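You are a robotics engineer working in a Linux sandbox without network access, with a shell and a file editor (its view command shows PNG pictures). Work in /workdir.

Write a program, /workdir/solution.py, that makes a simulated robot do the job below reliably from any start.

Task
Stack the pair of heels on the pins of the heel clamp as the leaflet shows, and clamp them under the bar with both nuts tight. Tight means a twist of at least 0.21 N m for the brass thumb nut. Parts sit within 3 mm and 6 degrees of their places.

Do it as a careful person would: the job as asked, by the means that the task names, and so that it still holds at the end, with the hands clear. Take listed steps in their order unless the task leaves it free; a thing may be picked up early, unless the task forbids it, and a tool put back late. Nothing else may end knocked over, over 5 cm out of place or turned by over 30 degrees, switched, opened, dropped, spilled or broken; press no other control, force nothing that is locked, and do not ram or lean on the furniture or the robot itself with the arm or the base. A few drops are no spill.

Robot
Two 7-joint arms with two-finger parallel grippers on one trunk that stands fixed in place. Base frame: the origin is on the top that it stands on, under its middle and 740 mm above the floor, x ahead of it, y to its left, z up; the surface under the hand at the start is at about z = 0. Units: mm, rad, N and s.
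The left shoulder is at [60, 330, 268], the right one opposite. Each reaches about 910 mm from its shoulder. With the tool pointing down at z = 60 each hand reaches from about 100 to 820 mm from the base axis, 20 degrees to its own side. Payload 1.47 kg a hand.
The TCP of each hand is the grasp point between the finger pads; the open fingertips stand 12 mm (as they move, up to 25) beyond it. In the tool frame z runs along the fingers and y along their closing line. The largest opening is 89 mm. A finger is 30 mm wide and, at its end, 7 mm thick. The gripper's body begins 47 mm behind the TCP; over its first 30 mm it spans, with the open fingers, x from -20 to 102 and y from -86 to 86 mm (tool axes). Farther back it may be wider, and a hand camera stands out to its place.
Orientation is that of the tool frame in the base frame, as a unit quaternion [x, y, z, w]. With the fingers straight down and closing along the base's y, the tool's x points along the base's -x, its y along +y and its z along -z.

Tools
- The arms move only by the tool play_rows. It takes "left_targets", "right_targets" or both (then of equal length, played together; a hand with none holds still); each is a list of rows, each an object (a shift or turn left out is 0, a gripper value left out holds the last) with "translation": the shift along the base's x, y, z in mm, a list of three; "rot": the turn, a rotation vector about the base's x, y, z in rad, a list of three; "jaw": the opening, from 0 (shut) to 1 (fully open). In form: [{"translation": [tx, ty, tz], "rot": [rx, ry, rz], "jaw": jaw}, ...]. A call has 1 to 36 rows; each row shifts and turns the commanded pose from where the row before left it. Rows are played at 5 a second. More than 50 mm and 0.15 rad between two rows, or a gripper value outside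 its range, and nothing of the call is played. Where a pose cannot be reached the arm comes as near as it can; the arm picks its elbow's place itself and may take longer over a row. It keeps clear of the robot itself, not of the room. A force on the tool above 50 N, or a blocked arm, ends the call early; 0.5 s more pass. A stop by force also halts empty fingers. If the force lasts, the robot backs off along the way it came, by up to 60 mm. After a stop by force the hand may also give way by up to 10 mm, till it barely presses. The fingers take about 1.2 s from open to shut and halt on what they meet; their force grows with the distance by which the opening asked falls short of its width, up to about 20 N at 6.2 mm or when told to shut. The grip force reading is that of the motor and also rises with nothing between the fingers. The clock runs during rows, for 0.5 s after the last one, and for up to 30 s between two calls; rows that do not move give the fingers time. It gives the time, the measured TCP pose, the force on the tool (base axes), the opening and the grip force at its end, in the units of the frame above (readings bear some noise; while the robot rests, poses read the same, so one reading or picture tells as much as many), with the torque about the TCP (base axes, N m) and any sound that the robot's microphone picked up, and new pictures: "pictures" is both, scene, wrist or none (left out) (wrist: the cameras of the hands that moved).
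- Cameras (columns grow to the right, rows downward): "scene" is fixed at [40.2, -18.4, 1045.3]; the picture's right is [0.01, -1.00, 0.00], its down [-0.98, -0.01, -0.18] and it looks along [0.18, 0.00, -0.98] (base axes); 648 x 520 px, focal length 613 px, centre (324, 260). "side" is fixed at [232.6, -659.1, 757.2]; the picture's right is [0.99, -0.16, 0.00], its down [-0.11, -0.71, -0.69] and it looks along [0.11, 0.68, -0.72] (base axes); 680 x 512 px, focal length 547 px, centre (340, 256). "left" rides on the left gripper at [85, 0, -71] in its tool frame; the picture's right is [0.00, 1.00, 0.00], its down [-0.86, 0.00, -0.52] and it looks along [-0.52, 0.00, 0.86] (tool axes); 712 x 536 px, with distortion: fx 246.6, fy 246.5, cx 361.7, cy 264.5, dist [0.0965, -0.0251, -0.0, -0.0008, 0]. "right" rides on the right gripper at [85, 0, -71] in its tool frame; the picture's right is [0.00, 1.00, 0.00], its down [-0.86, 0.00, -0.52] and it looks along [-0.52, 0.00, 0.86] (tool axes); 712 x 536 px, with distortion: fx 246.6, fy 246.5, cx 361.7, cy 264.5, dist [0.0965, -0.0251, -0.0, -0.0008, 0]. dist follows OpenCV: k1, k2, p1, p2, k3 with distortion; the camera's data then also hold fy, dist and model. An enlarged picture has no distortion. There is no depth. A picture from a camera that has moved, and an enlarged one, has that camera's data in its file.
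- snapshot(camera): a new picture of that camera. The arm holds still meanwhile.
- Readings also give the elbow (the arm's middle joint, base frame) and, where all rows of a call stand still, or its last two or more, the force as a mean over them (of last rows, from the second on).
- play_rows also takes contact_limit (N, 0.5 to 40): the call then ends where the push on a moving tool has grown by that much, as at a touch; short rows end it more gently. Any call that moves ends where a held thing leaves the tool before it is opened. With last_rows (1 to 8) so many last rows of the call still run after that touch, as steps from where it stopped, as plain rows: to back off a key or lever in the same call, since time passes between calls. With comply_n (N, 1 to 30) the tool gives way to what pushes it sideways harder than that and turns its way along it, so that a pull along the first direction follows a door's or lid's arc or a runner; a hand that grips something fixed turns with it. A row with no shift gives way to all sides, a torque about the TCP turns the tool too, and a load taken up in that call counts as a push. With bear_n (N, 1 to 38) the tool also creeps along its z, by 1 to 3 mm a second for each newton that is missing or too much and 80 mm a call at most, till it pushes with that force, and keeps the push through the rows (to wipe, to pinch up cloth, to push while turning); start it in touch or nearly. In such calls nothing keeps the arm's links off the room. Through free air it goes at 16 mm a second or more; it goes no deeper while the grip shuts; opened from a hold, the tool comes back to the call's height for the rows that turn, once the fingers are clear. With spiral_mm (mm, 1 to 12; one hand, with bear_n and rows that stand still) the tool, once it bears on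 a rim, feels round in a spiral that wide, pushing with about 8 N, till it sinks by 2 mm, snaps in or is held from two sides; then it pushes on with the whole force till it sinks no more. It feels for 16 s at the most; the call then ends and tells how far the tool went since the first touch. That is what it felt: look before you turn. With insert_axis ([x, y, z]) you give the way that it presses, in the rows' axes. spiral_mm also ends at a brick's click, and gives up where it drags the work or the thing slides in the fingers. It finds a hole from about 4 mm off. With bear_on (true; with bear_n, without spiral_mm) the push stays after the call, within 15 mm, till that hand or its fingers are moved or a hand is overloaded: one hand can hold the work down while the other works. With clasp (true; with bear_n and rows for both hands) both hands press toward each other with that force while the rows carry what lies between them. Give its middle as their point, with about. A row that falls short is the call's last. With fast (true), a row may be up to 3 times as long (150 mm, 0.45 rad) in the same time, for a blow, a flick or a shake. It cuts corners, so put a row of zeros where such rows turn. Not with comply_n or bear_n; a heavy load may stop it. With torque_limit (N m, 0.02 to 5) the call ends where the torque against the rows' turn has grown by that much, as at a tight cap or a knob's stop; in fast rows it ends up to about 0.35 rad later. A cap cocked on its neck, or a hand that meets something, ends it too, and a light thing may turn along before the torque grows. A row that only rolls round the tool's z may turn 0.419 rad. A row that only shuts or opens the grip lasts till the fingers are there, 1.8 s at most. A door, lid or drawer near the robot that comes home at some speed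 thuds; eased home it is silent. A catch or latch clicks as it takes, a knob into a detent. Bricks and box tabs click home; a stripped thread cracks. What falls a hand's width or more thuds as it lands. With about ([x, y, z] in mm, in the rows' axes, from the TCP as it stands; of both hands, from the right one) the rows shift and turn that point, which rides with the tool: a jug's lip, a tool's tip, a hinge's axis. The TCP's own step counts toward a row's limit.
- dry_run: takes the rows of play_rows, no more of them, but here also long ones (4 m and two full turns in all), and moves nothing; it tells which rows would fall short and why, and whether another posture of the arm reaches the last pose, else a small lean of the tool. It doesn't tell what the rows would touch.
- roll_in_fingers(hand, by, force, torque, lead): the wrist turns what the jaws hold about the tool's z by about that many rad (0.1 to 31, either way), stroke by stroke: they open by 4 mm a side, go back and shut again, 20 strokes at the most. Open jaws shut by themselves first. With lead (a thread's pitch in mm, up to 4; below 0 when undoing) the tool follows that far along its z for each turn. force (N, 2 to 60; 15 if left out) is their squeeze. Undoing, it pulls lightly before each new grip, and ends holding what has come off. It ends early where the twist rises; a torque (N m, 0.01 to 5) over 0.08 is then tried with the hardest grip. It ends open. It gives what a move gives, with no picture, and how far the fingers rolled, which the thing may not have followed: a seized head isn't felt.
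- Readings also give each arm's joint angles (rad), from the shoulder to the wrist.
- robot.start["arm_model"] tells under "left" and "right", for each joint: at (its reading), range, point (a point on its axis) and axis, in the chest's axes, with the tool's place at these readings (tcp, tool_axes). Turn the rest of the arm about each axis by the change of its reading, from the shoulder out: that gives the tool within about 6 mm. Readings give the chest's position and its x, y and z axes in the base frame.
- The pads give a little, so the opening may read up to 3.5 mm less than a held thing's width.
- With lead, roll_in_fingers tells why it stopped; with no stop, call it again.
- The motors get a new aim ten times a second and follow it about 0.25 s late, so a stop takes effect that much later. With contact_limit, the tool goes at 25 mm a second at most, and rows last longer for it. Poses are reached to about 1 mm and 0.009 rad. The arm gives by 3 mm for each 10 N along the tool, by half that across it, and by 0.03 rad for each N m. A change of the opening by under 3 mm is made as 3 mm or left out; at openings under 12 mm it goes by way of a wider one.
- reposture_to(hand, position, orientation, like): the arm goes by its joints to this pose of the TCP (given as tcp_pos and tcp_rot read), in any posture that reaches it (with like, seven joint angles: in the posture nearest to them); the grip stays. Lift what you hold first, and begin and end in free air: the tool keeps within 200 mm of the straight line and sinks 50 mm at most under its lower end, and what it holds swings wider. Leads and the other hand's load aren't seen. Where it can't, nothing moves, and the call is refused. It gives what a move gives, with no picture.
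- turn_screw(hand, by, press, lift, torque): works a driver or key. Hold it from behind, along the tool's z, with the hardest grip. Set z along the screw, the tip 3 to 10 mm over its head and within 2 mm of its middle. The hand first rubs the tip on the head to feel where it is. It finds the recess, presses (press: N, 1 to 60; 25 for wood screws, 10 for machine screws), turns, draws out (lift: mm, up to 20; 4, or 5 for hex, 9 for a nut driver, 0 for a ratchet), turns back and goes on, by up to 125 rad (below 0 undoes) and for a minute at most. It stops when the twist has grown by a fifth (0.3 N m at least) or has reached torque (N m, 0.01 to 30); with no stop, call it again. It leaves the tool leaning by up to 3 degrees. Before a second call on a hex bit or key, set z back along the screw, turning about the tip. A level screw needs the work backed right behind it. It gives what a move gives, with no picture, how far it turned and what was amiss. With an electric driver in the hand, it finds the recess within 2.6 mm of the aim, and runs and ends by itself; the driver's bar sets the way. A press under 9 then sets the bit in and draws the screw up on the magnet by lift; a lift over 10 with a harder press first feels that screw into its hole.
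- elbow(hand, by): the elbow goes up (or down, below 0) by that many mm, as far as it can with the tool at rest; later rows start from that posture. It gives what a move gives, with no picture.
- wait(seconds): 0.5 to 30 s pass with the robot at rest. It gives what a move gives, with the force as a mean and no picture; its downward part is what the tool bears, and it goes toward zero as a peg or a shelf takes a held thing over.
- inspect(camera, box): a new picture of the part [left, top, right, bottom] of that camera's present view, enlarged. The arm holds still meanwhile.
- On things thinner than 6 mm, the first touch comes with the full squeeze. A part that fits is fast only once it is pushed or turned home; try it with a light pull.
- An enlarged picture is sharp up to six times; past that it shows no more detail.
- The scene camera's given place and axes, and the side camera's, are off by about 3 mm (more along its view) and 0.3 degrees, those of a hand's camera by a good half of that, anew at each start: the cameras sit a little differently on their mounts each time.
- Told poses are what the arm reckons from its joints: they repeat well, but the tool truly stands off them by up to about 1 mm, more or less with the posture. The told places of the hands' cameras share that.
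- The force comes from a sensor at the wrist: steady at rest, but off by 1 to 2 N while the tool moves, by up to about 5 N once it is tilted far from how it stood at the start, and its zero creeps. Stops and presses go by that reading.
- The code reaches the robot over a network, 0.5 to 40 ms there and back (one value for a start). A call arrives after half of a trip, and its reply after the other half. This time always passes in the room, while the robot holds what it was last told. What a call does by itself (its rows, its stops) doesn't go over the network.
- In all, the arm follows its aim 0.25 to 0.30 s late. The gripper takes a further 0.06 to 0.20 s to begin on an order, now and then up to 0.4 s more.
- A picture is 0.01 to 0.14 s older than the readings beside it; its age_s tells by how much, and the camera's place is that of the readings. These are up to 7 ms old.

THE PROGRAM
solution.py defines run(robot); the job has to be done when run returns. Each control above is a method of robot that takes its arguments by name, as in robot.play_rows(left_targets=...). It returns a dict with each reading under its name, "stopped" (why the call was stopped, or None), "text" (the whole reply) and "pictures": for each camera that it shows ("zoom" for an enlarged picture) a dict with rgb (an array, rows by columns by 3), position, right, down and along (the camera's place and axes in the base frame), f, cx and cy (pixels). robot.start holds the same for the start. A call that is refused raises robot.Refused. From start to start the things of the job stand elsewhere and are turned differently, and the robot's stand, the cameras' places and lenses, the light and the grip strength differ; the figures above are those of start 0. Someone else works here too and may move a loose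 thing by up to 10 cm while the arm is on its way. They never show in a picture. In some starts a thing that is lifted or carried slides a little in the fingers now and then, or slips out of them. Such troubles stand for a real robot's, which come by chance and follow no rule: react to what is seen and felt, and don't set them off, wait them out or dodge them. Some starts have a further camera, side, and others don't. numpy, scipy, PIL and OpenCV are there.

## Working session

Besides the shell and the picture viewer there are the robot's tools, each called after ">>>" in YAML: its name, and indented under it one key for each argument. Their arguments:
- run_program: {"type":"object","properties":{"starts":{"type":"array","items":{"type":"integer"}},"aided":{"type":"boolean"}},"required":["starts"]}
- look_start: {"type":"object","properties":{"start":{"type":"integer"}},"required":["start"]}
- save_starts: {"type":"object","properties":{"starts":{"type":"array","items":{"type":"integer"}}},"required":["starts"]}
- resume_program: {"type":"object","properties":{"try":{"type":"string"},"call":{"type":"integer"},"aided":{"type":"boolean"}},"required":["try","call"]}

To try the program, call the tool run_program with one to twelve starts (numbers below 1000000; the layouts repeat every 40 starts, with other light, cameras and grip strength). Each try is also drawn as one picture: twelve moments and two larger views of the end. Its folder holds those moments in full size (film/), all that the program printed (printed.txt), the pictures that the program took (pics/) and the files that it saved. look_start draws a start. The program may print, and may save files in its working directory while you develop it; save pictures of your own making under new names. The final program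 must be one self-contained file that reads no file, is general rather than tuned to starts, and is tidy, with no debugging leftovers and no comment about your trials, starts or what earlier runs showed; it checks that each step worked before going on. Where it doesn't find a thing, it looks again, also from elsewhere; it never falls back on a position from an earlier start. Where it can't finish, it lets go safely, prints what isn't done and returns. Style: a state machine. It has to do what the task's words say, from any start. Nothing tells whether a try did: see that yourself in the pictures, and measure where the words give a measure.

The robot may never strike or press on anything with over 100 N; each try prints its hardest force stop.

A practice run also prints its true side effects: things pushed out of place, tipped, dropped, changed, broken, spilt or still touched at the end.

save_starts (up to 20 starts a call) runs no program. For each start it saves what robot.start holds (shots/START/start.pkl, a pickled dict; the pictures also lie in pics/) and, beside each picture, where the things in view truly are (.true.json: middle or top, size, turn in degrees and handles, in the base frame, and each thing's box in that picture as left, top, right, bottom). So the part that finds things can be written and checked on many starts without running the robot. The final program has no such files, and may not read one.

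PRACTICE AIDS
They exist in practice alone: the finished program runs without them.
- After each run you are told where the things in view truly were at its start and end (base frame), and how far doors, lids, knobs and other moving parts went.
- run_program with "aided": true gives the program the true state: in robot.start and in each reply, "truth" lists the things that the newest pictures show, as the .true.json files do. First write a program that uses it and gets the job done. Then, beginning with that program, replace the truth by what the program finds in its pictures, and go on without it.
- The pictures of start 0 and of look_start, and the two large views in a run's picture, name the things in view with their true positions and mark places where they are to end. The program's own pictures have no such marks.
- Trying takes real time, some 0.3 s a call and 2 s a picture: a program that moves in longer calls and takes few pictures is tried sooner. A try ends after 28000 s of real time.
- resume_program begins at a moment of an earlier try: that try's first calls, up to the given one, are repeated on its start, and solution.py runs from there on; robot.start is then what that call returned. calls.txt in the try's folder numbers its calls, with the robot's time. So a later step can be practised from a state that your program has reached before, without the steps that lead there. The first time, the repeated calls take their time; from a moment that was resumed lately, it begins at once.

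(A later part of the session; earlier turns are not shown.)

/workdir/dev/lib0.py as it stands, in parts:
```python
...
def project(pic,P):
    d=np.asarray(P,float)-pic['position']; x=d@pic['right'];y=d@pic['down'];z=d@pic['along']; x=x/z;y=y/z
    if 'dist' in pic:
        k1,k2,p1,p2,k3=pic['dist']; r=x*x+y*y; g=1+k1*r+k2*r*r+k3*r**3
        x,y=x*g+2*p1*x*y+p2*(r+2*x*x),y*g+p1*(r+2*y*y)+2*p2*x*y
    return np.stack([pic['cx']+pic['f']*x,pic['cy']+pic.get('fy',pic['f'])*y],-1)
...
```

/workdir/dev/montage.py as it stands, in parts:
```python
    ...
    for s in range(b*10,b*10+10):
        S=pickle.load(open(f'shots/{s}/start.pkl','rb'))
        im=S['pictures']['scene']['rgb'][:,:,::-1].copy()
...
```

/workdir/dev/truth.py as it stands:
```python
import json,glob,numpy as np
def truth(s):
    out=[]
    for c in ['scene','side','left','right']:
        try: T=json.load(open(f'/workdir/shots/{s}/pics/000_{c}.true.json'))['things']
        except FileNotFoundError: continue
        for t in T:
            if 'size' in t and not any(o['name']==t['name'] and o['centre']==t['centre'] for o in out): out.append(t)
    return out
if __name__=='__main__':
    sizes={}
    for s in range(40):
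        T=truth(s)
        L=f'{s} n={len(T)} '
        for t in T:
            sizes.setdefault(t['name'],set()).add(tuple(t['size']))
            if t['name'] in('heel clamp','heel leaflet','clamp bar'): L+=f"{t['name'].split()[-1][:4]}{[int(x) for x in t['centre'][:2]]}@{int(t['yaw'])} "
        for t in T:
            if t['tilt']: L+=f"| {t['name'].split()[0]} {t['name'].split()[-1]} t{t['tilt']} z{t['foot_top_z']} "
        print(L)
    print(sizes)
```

```bash
cd /workdir; cat runs/*_start2/log.txt | sed 's/hand would fall short//; s/the arm would //; s/ of the arm//; s/the last pose//' | cut -c1-190
```

```text
moves 7.860753774642944
1 88.8 0.0
0.7 61.9 0.1
0.55 48.8 0.1
0.33 28.8 0.1
0 0.0 22.5
pics 21.628061056137085
R 260 0 right : row 1, 2, 3, 4 (row 1: joint 2, 7 at its end (1 is at the shoulder); short by 2.0 mm and 0.419 rad; another posture reaches )
R 260 90 right : row 2, 3, 4 (row 2: joint 2, 7 at its end (1 is at the shoulder); short by 31.0 mm and 0.471 rad; another posture reaches )
R 260 180 every row is in reach
R 260 270 every row is in reach
R 230 0 right : row 1, 2, 3, 4 (row 1: joint 2, 7 at its end (1 is at the shoulder); short by 2.0 mm and 0.419 rad; another posture reaches )
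R 230 90 right : row 2, 3, 4 (row 2: joint 2, 7 at its end (1 is at the shoulder); short by 31.0 mm and 0.471 rad; another posture reaches )
R 230 180 every row is in reach
R 230 270 every row is in reach
R 200 0 right : row 1, 2, 3, 4 (row 1: joint 2, 7 at its end (1 is at the shoulder); short by 2.0 mm and 0.419 rad; another posture reaches )
R 200 90 right : row 2, 3, 4 (row 2: joint 2, 7 at its end (1 is at the shoulder); short by 31.0 mm and 0.471 rad; another posture reaches )
R 200 180 right : row 4 (row 4: meet the robot's body; short by 29.0 mm and 0.0 rad; another posture reaches )
R 200 270 every row is in reach
R 170 0 right : row 1, 2, 3, 4 (row 1: joint 2, 7 at its end (1 is at the shoulder); short by 2.0 mm and 0.419 rad; another posture reaches )
R 170 90 right : row 2, 3, 4 (row 2: joint 2, 7 at its end (1 is at the shoulder); short by 31.0 mm and 0.471 rad; another posture reaches )
R 170 180 right : row 4 (row 4: meet the robot's body; short by 101.0 mm and 0.0 rad; no clear posture reaches  from here; it does with the tool turned by [0.0, 0.262, 0.0] rad about the bas
R 170 270 right : row 4 (row 4: joint 2, 4 at its end (1 is at the shoulder); short by 16.0 mm and 0.0 rad; another posture reaches )
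R 140 0 right : row 1, 2, 3, 4 (row 1: joint 2, 7 at its end (1 is at the shoulder); short by 2.0 mm and 0.419 rad; another posture reaches )
R 140 90 right : row 2, 3, 4 (row 2: joint 2, 7 at its end (1 is at the shoulder); short by 31.0 mm and 0.471 rad; no clear posture reaches  from here; it does with the tool turned by [0.0, 
R 140 180 right : row 3, 4 (row 3: meet the robot's body; short by 34.0 mm and 0.0 rad; no clear posture reaches  from here; it does with the tool turned by [-0.367, 0.367, 0.0] rad about th
R 140 270 right : row 4 (row 4: meet the robot's body; short by 112.0 mm and 0.0 rad; no clear posture reaches  from here; it does with the tool turned by [0.0, 0.262, 0.0] rad about the bas
R 110 0 right : row 1, 2, 3, 4 (row 1: joint 2, 7 at its end (1 is at the shoulder); short by 2.0 mm and 0.419 rad; no clear posture reaches  from here; it does with the tool turned by [0.0,
R 110 90 right : row 2, 3, 4 (row 2: joint 2, 7 at its end (1 is at the shoulder); short by 31.0 mm and 0.471 rad; no clear posture reaches  from here)
R 110 180 right : row 3, 4 (row 3: meet the robot's body; short by 63.0 mm and 0.0 rad; no clear posture reaches  from here)
R 110 270 right : row 3, 4 (row 3: meet the robot's body; short by 32.0 mm and 0.0 rad; no clear posture reaches  from here)
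dry 20.222371816635132
time_s: 40.2
left_tcp_pos: [328.9, 233.1, 299.2]
left_tcp_rot: [0.222, 0.975, 0.001, 0.001]
left_wrist_force: [0.2, -0.1, 0.2]
left_torque: [0.01, 0.03, 0.0]
left_opening: 88.8
left_finger_force: 0.0
left_joint angles: [1.941, -1.391, -0.75, 2.314, -0.829, 1.991, -2.232]
left_elbow: [194.8, 579.9, 357.8]
right_tcp_pos: [68.4, -729.4, 299.9]
right_tcp_rot: [0.705, 0.71, -0.003, 0.001]
right_wrist_force: [0.0, -0.1, 0.1]
right_torque: [0.03, 0.0, 0.0]
right_opening: 53.5
right_finger_force: 0.1
right_joint angles: [-2.95, -0.735, 1.035, 2.075, 0.614, 1.504, 2.609]
right_elbow: [241.8, -341.2, 503.0]
right joints allow a turn about the tool's z of: [0.524, -6.109]
chest position: [0.1, 0.1, 268.1]
chest axes: [[1.0, 0.0, 0.0], [0.0, 1.0, 0.0], [0.0, 0.0, 1.0]]
hardest press of base, trunk or arm so far: 329 N
stops so far: 1
L 0 170 0 left : row 1, 2, 3, 4 (row 1: joint 1, 7 at its end (1 is at the shoulder); short by 1.0 mm and 0.122 rad; another posture reaches )
L 0 170 90 left : row 3, 4 (row 3: joint 1 at its end (1 is at the shoulder); short by 221.0 mm and 0.0 rad; another posture reaches )
L 0 170 180 left : row 3, 4 (row 3: meet the other arm; short by 105.0 mm and 0.0 rad; no clear posture reaches  from here; it does with the tool turned by [-0.192, 0.192, 0.0] rad about the
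L 0 170 270 left : row 3, 4 (row 3: meet the other arm; short by 105.0 mm and 0.0 rad; another posture reaches )
L 0 140 0 left : row 1, 2, 3, 4 (row 1: joint 1, 7 at its end (1 is at the shoulder); short by 1.0 mm and 0.122 rad; no clear posture reaches  from here; it does with the tool turned by [-0.
L 0 140 90 left : row 3, 4 (row 3: joint 1 at its end (1 is at the shoulder); short by 233.0 mm and 0.0 rad; no clear posture reaches  from here)
L 0 140 180 left : row 3, 4 (row 3: meet the other arm; short by 116.0 mm and 0.0 rad; no clear posture reaches  from here; it does with the tool turned by [-0.367, 0.367, 0.0] rad about the
L 0 140 270 left : row 3, 4 (row 3: meet the other arm; short by 116.0 mm and 0.0 rad; no clear posture reaches  from here)
L 0 110 0 left : row 1, 2, 3, 4 (row 1: joint 1, 7 at its end (1 is at the shoulder); short by 1.0 mm and 0.122 rad; no clear posture reaches  from here; it does with the tool turned by [-0.
L 0 110 90 left : row 3, 4 (row 3: joint 1 at its end (1 is at the shoulder); short by 247.0 mm and 0.0 rad; no clear posture reaches  from here)
L 0 110 180 left : row 3, 4 (row 3: meet the other arm; short by 125.0 mm and 0.0 rad; no clear posture reaches  from here)
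L 0 110 270 left : row 3, 4 (row 3: meet the other arm; short by 125.0 mm and 0.0 rad; no clear posture reaches  from here)
L 0 90 0 left : row 1, 2, 3, 4 (row 1: joint 1, 7 at its end (1 is at the shoulder); short by 1.0 mm and 0.122 rad; no clear posture reaches  from here)
L 0 90 90 left : row 3, 4 (row 3: joint 1 at its end (1 is at the shoulder); short by 257.0 mm and 0.0 rad; no clear posture reaches  from here)
L 0 90 180 left : row 3, 4 (row 3: meet the other arm; short by 134.0 mm and 0.0 rad; no clear posture reaches  from here)
L 0 90 270 left : row 3, 4 (row 3: meet the other arm; short by 134.0 mm and 0.0 rad; no clear posture reaches  from here)
L 45 170 0 left : row 2, 3, 4 (row 2: joint 7 at its end (1 is at the shoulder); short by 79.0 mm and 0.593 rad; another posture reaches )
L 45 170 90 every row is in reach
L 45 170 180 left : row 3, 4 (row 3: meet the other arm; short by 7.0 mm and 0.0 rad; no clear posture reaches  from here; it does with the tool turned by [-0.262, 0.0, 0.0] rad about the ba
L 45 170 270 left : row 1, 2, 3, 4 (row 1: joint 1, 7 at its end (1 is at the shoulder); short by 0.0 mm and 0.524 rad; another posture reaches )
L 45 140 0 left : row 2, 3, 4 (row 2: joint 7 at its end (1 is at the shoulder); short by 79.0 mm and 0.593 rad; another posture reaches )
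L 45 140 90 left : row 3, 4 (row 3: meet the other arm; short by 27.0 mm and 0.0 rad; no clear posture reaches  from here; it does with the tool turned by [-0.192, 0.192, 0.0] rad about the 
L 45 140 180 left : row 3, 4 (row 3: meet the other arm; short by 38.0 mm and 0.0 rad; no clear posture reaches  from here; it does with the tool turned by [-0.524, 0.0, 0.0] rad about the b
L 45 140 270 left : row 1, 2, 3, 4 (row 1: joint 1, 7 at its end (1 is at the shoulder); short by 0.0 mm and 0.524 rad; no clear posture reaches  from here; it does with the tool turned by [
L 45 110 0 left : row 2, 3, 4 (row 2: joint 7 at its end (1 is at the shoulder); short by 79.0 mm and 0.593 rad; no clear posture reaches  from here; it does with the tool turned by [-0.262,
L 45 110 90 left : row 3, 4 (row 3: meet the other arm; short by 60.0 mm and 0.0 rad; no clear posture reaches  from here)
L 45 110 180 left : row 3, 4 (row 3: meet the other arm; short by 67.0 mm and 0.0 rad; no clear posture reaches  from here)
L 45 110 270 left : row 1, 2, 3, 4 (row 1: joint 1, 7 at its end (1 is at the shoulder); short by 0.0 mm and 0.524 rad; no clear posture reaches  from here)
L 45 90 0 left : row 2, 3, 4 (row 2: joint 7 at its end (1 is at the shoulder); short by 79.0 mm and 0.593 rad; no clear posture reaches  from here; it does with the tool turned by [-0.524, 
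L 45 90 90 left : row 3, 4 (row 3: meet the other arm; short by 81.0 mm and 0.0 rad; no clear posture reaches  from here)
L 45 90 180 left : row 3, 4 (row 3: meet the other arm; short by 87.0 mm and 0.0 rad; no clear posture reaches  from here)
L 45 90 270 left : row 1, 2, 3, 4 (row 1: joint 1, 7 at its end (1 is at the shoulder); short by 0.0 mm and 0.524 rad; no clear posture reaches  from here)
L 90 170 0 left : row 3, 4 (row 3: joint 1 at its end (1 is at the shoulder); short by 176.0 mm and 0.0 rad; another posture reaches )
L 90 170 90 every row is in reach
L 90 170 180 left : row 3, 4 (row 3: meet the other arm; short by 11.0 mm and 0.0 rad; no clear posture reaches  from here; it does with the tool turned by [-0.192, -0.192, 0.0] rad about th
L 90 170 270 left : row 1, 2, 3, 4 (row 1: joint 1, 7 at its end (1 is at the shoulder); short by 1.0 mm and 0.122 rad; another posture reaches )
L 90 140 0 left : row 3, 4 (row 3: joint 1 at its end (1 is at the shoulder); short by 207.0 mm and 0.0 rad; another posture reaches )
L 90 140 90 left : row 3, 4 (row 3: meet the other arm; short by 9.0 mm and 0.0 rad; no clear posture reaches  from here; it does with the tool turned by [-0.262, 0.0, 0.0] rad about the bas
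L 90 140 180 left : row 3, 4 (row 3: meet the other arm; short by 61.0 mm and 0.0 rad; no clear posture reaches  from here; it does with the tool turned by [-0.367, -0.367, 0.0] rad about th
L 90 140 270 left : row 1, 2, 3, 4 (row 1: joint 1, 7 at its end (1 is at the shoulder); short by 1.0 mm and 0.122 rad; no clear posture reaches  from here; it does with the tool turned by [
L 90 110 0 left : row 3, 4 (row 3: joint 1 at its end (1 is at the shoulder); short by 232.0 mm and 0.0 rad; no clear posture reaches  from here; it does with the tool turned by [-0.192, -0.
L 90 110 90 left : row 3, 4 (row 3: meet the other arm; short by 55.0 mm and 0.0 rad; no clear posture reaches  from here)
L 90 110 180 left : row 3, 4 (row 3: meet the other arm; short by 75.0 mm and 0.0 rad; no clear posture reaches  from here)
L 90 110 270 left : row 1, 2, 3, 4 (row 1: joint 1, 7 at its end (1 is at the shoulder); short by 1.0 mm and 0.122 rad; no clear posture reaches  from here)
L 90 90 0 left : row 3, 4 (row 3: joint 1 at its end (1 is at the shoulder); short by 247.0 mm and 0.0 rad; no clear posture reaches  from here; it does with the tool turned by [-0.524, 0.0,
L 90 90 90 left : row 3, 4 (row 3: meet the other arm; short by 69.0 mm and 0.0 rad; no clear posture reaches  from here)
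L 90 90 180 left : row 3, 4 (row 3: meet the other arm; short by 83.0 mm and 0.0 rad; no clear posture reaches  from here)
L 90 90 270 left : row 1, 2, 3, 4 (row 1: joint 1, 7 at its end (1 is at the shoulder); short by 1.0 mm and 0.122 rad; no clear posture reaches  from here)
dry 58.276519775390625
```

```bash
cd /workdir; d=runs/006_start2; ls $d/film; python3 -c "
import cv2,numpy as np
d='$d/'
print(cv2.imread(d+'film.png').shape)
a=[cv2.resize(cv2.imread(d+n+'.png'),(640,482)) for n in ['grip0','grip1','base0','side0']]
a[0]=a[0][::-1,::-1];a[1]=a[1][::-1,::-1];a[2]=a[2][::-1,::-1]
cv2.imwrite('view/a.png',np.vstack([np.hstack(a[:2]),np.hstack(a[2:])]))"
```

```text
00_0s.png
01_6s.png
02_6s.png
03_12s.png
04_18s.png
05_24s.png
06_24s.png
07_30s.png
08_35s.png
09_40s.png
10_40s.png
11_43s.png
(1000, 1280, 3)
```

View /workdir/runs/006_start2/film.png

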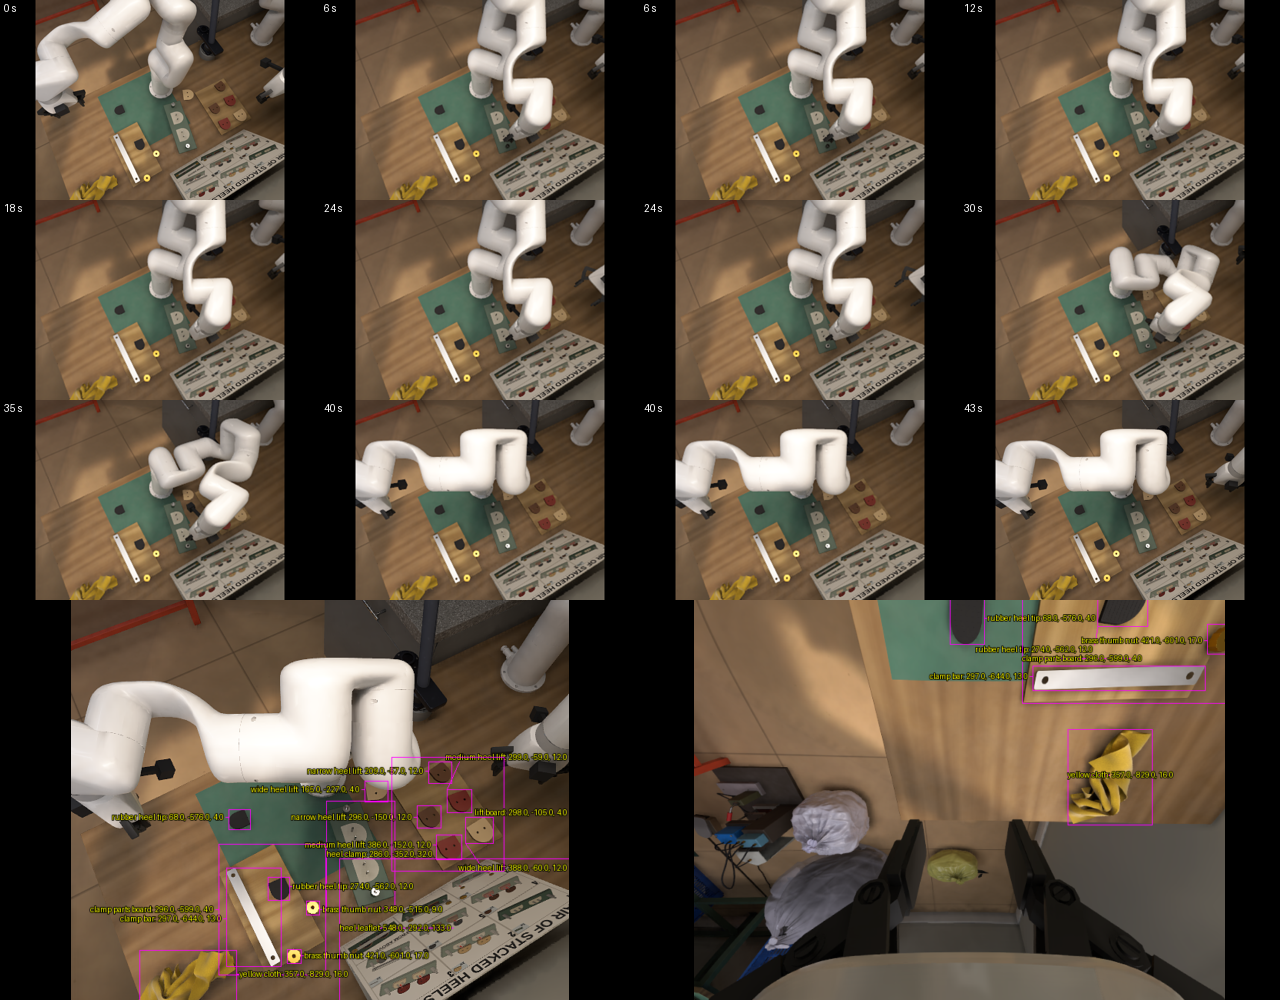

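View /workdir/view/a.png

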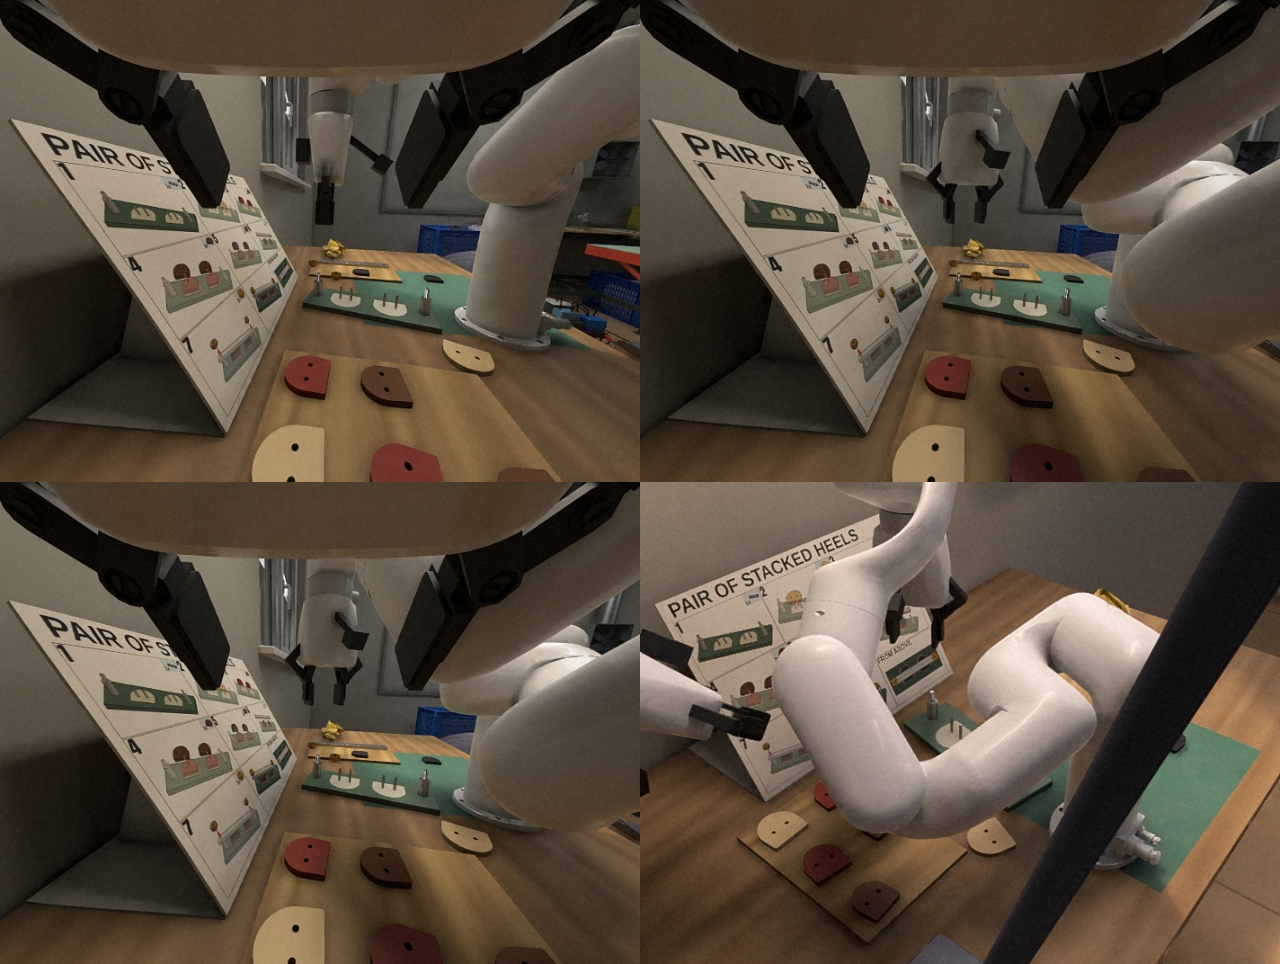

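```bash
cd /workdir
python3 - <<'E'
import sys;sys.path.insert(0,'dev')
from truth import truth
import numpy as np
B={'R':np.array([60,-330]),'L':np.array([60,330])}
def d(p):
    r=[(np.linalg.norm(p-b),k,np.degrees(np.arctan2(*(p-b)[::-1]))) for k,b in B.items()]; r=min(r); return f'{r[1]}{r[0]:.0f}@{r[2]:.0f}',r[0]
for s in range(40):
    L=''
    for t in truth(s):
        c=np.array(t['centre'][:2]);a=np.radians(t['yaw']);u=np.array([np.cos(a),np.sin(a)])
        if t['name']=='heel clamp':
            for n,o in(('stud',106),('stud',-106),('heel',44),('heel',-44),('mid',0)):
                x,r=d(c+o*u)
                if r<205: L+=f'{n} {x}; '
        elif 'board' not in t['name']:
            x,r=d(c)
            if r<205: L+=f"{t['name'].split()[0]} {x}; "
    print(s,L)
E
```

```text
0 wide L191@-45; narrow L146@-9; rubber R131@59; brass R145@18; 
1 rubber R139@-14; clamp R199@-57; 
2 stud R122@-1; heel R183@-4; wide R147@44; 
3 rubber R115@9; 
4 stud R190@51; stud R167@-21; heel R156@34; heel R145@0; mid R144@18; rubber R171@-74; 
5 stud R119@-9; heel R169@6; rubber R166@-83; 
6 wide L139@-21; narrow L145@38; 
7 wide L187@-38; narrow L154@-9; rubber R172@60; rubber R145@20; 
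8 stud R139@75; heel R173@56; rubber R123@-44; 
9 stud R130@10; heel R191@6; rubber R129@-43; 
10 rubber R134@-28; 
11 stud R186@64; rubber R116@-35; 
12 stud R192@37; heel R205@19; rubber R171@-80; 
13 stud R140@-29; heel R192@22; heel R146@-4; mid R165@11; rubber R156@-74; 
14 stud R130@73; heel R164@52; mid R197@43; narrow L204@-57; rubber R104@16; 
15 stud R125@38; heel R186@33; rubber R154@-11; 
16 stud R131@65; heel R165@45; mid R198@36; rubber R118@-96; rubber R151@-34; 
17 wide L152@-48; narrow L149@-10; rubber R155@45; 
18 wide L164@-48; narrow L144@-14; rubber R167@83; 
19 stud R174@46; rubber R104@-70; 
20 wide L170@-33; medium L188@9; narrow L165@43; clamp R176@51; 
21 wide L170@-56; narrow L146@5; rubber R166@48; 
22 wide L192@-46; narrow L139@-8; rubber R169@42; 
23 wide L187@-38; narrow L165@-12; rubber R139@67; 
24 wide L180@-52; medium L204@-10; narrow L113@-14; brass R148@30; 
25 rubber R123@-40; 
26 narrow L131@-25; 
27 stud R203@45; heel R191@0; heel R184@27; mid R182@13; rubber R144@-84; 
28 stud R164@39; rubber R150@-5; 
29 stud R168@39; rubber R158@-48; 
30 wide L163@-47; narrow L124@-14; rubber R138@76; 
31 narrow L166@-44; rubber R134@48; rubber R199@19; clamp R202@-20; 
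32 stud R169@45; rubber R135@-40; 
33 stud R159@11; heel R179@31; mid R203@42; rubber R147@-25; 
34 stud R117@21; heel R171@9; rubber R180@-87; 
35 stud R154@-26; heel R193@-9; rubber R190@-88; 
36 stud R197@71; heel R204@53; rubber R139@-72; rubber R204@-38; 
37 wide L159@-36; narrow L130@-4; rubber R151@56; 
38 heel R203@-5; mid R203@8; wide R187@62; rubber R157@-58; 
39 stud R154@-38; heel R178@-19; wide R184@51; 
```

```bash
cd /workdir; cat > dev/kin0.py <<'E'
import numpy as np
from scipy.spatial.transform import Rotation as Rot
SH={'left':np.array([60.,330,268]),'right':np.array([60.,-330,268])}
SG={'left':np.array([-1,1,-1,1,-1,1,-1.]),'right':np.ones(7)}
OFF=np.array([[0,0,0],[0,0,0],[0,0,0],[52.5,0,293],[-77.5,0,342.5],[0,0,0],[-76,0,97.]])
def ax(a,k):
    c,s=np.cos(a),np.sin(a);o,z=np.ones_like(a),np.zeros_like(a)
    m=[[c,-s,z],[s,c,z],[z,z,o]] if k=='z' else [[c,z,s],[z,o,z],[-s,z,c]]
    return np.moveaxis(np.array(m),(0,1),(-2,-1))
def frames(h,q):
    q=np.asarray(q,float)*SG[h]; R=np.broadcast_to(np.eye(3),q.shape[:-1]+(3,3)); p=np.broadcast_to(SH[h],q.shape[:-1]+(3,)); out=[(p,R)]
    for i in range(7):
        p=p+R@OFF[i]; R=R@ax(q[...,i],'zy'[i%2]); out.append((p,R))
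    out.append((p+R@np.array([0,0,150.]),R@np.diag([-1,-1,1.])))
    return out
E
cat > dev/hull.py <<'E'
import sys;sys.path.insert(0,'dev')
from kin0 import *; from lib0 import project
import pickle,cv2
S=[pickle.load(open(f'shots/{s}/start.pkl','rb')) for s in range(40)]
e=[]
for s in S:
    for h in SH:
        p,R=frames(h,s[h+'_joint angles'])[-1]
        e.append(np.r_[p-s[h+'_tcp_pos'],np.degrees(Rot.from_matrix(R@Rot.from_quat(s[h+'_tcp_rot']).as_matrix().T).magnitude())])
print(np.abs(e).max(0),np.mean(e,0))
g=np.arange(-140,141,5.)
zr={0:(-270,10),1:(-170,110),2:(-70,270),3:(120,400),4:(-70,270),5:(-240,70),6:(-100,180)}
tiles=[]
masks={}
for i,s in enumerate(S):
    for c in('scene','side'):
        im=cv2.GaussianBlur(s['pictures'][c]['rgb'],(0,0),1).astype(float); mx=im.max(2);mn=im.min(2)
        masks[i,c]=((mx-mn)/(mx+1)<0.27)&(mx>75)
for L in range(7):
    z=zr[L][0]+np.arange(68)*5.
    V=np.stack(np.meshgrid(g,g,z,indexing='ij'),-1).reshape(-1,3); hit=np.zeros(len(V));n=np.zeros(len(V))
    for i,s in enumerate(S):
        for h in SH:
            p,R=frames(h,s[h+'_joint angles'])[L]; P=p+V@R.T
            for c in('scene','side'):
                pic=s['pictures'][c]; uv=project(pic,P).astype(int);m=masks[i,c];H,W=m.shape
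                ok=(uv[:,0]>=0)&(uv[:,0]<W)&(uv[:,1]>=0)&(uv[:,1]<H)&((P-pic['position'])@pic['along']>50)
                n+=ok; hit[ok]+=m[uv[ok,1],uv[ok,0]]
    F=(hit/np.maximum(n,1)).reshape(57,57,68); F=np.clip((F-.7)/.28,0,1)**2
    row=[]
    for im in (F.max(1).T[::-1],F.max(0).T[::-1]):
        im=cv2.cvtColor(cv2.resize((im*255).astype(np.uint8),None,fx=4,fy=4,interpolation=0),cv2.COLOR_GRAY2BGR)
        for k in(-100,-50,0,50,100): cv2.line(im,(int((k+142.5)*.8),0),(int((k+142.5)*.8),272),(0,0,200) if k else (0,200,0),1)
        for k in range(-300,400,50): y=int((z[-1]+2.5-k)*.8);cv2.line(im,(0,y),(228,y),(0,0,200) if k else (0,200,0),1);cv2.putText(im,str(k),(0,y),0,.35,(0,255,255))
        cv2.putText(im,f'L{L}',(190,15),0,.5,(0,255,255));row.append(im)
    tiles.append(np.vstack(row))
cv2.imwrite('view/a.png',np.hstack(tiles))
E
time python3 dev/hull.py
```

```text
[1.02314148 0.93420172 0.84398331 0.20958959] [ 0.07844472  0.10455172 -0.20246466  0.09403742]
real	0m35.487s
user	1m1.210s
sys	0m1.468s
```

View /workdir/view/a.png

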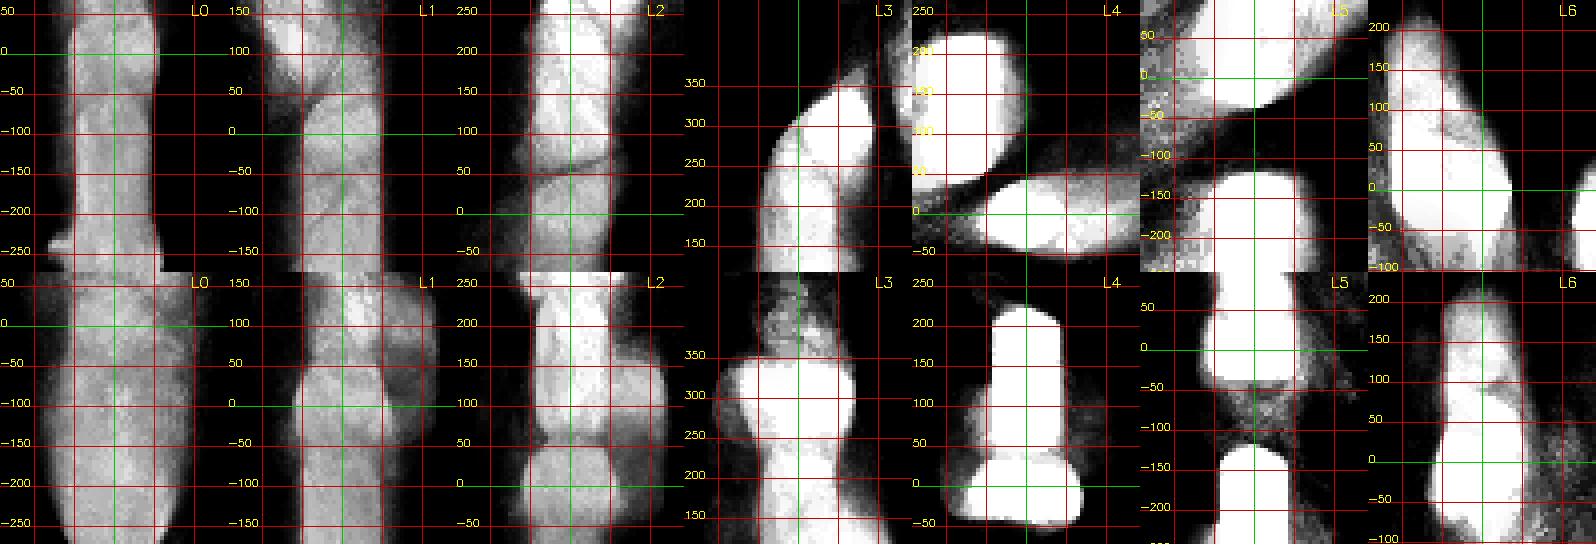

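```bash
cd /workdir; sed -i "s/            for h in SH:/            for h in [sys.argv[1]]:/; s#'view/a.png'#'view/'+sys.argv[1]+'.png'#" dev/hull.py; sed -i "s/^        for h in SH:\$/        for h in [sys.argv[1]]:/" dev/hull.py; grep -n "for h in" dev/hull.py; python3 dev/hull.py left; python3 dev/hull.py right; python3 -c "
import cv2,numpy as np
cv2.imwrite('view/a.png',np.vstack([cv2.imread('view/right.png'),cv2.imread('view/left.png')]))"
```

```text
7:    for h in SH:
23:        for h in [sys.argv[1]]:
[1.02314148 0.93420172 0.84398331 0.20958959] [ 0.07844472  0.10455172 -0.20246466  0.09403742]
[1.02314148 0.93420172 0.84398331 0.20958959] [ 0.07844472  0.10455172 -0.20246466  0.09403742]
```

View /workdir/view/a.png

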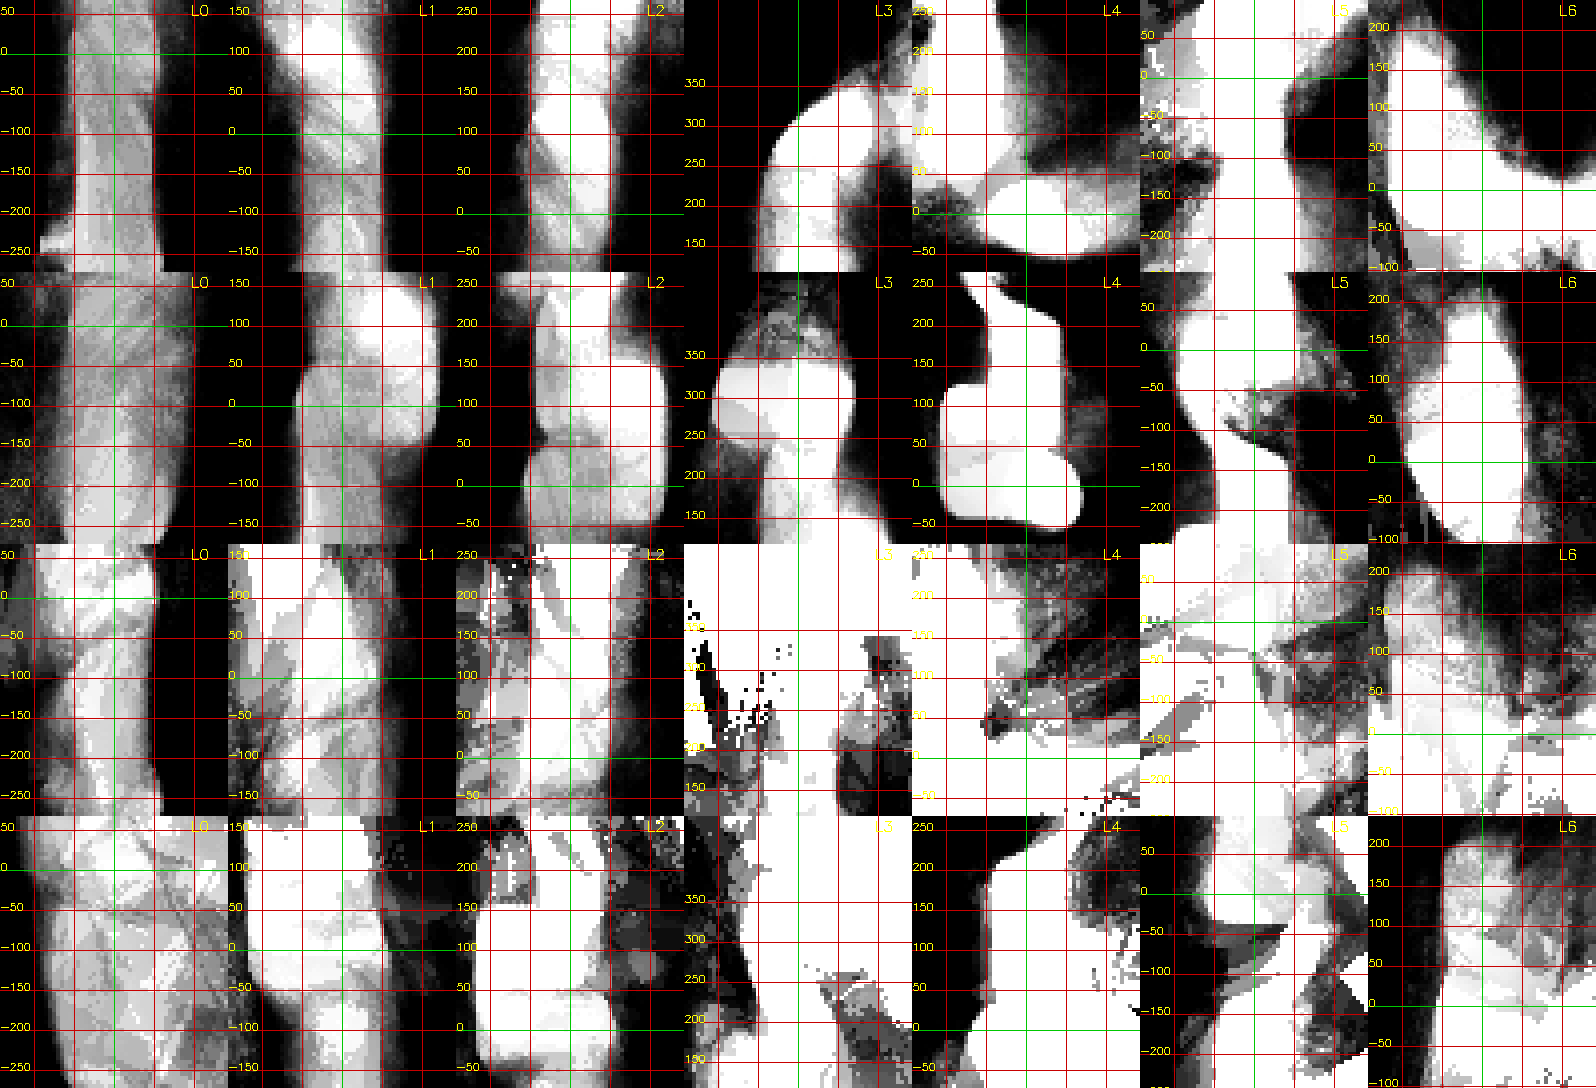

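```bash
cd /workdir; cat > dev/v3.py <<'E'
import sys;sys.path.insert(0,'dev')
from lib0 import *
d='runs/006_start2/'
out=[]
for n,axn in(('grip0',0),('grip1',1)):
    pic,L=pickle.load(open(d+n+'.pkl','rb'))
    p=np.array(L['right_tcp_pos']);R=Rot.from_quat(L['right_tcp_rot']).as_matrix()
    res=.5;X,Z=np.meshgrid(np.arange(-130,130,res),np.arange(-200,40,res))
    P=p+X[...,None]*R[:,axn]+Z[...,None]*R[:,2]
    uv=project(pic,P).astype(np.float32)
    im=cv2.remap(pic['rgb'],uv[...,0]-.5,uv[...,1]-.5,cv2.INTER_CUBIC)[:,:,::-1]
    im=(255*(im/255.)**.5).astype(np.uint8).copy()
    for k in range(-120,130,20):
        cv2.line(im,(int((k+130)/res),0),(int((k+130)/res),480),(0,0,255) if k==0 else (0,160,0));cv2.putText(im,str(k),(int((k+130)/res),10),0,.35,(0,255,255))
    for k in range(-200,40,20):
        cv2.line(im,(0,int((k+200)/res)),(520,int((k+200)/res)),(0,0,255) if k==0 else (0,160,0));cv2.putText(im,str(k),(0,int((k+200)/res)),0,.35,(0,255,255))
    out.append(im)
a=[cv2.resize((255*(cv2.imread(d+f'fing{j}.png')/255.)**.5).astype(np.uint8),(520,394)) for j in (1,.55,.33,0)]
cv2.imwrite('view/a.png',np.vstack([np.hstack(out),np.hstack(a[:2]),np.hstack(a[2:])]))
E
python3 dev/v3.py
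```

```text
(no output)
```

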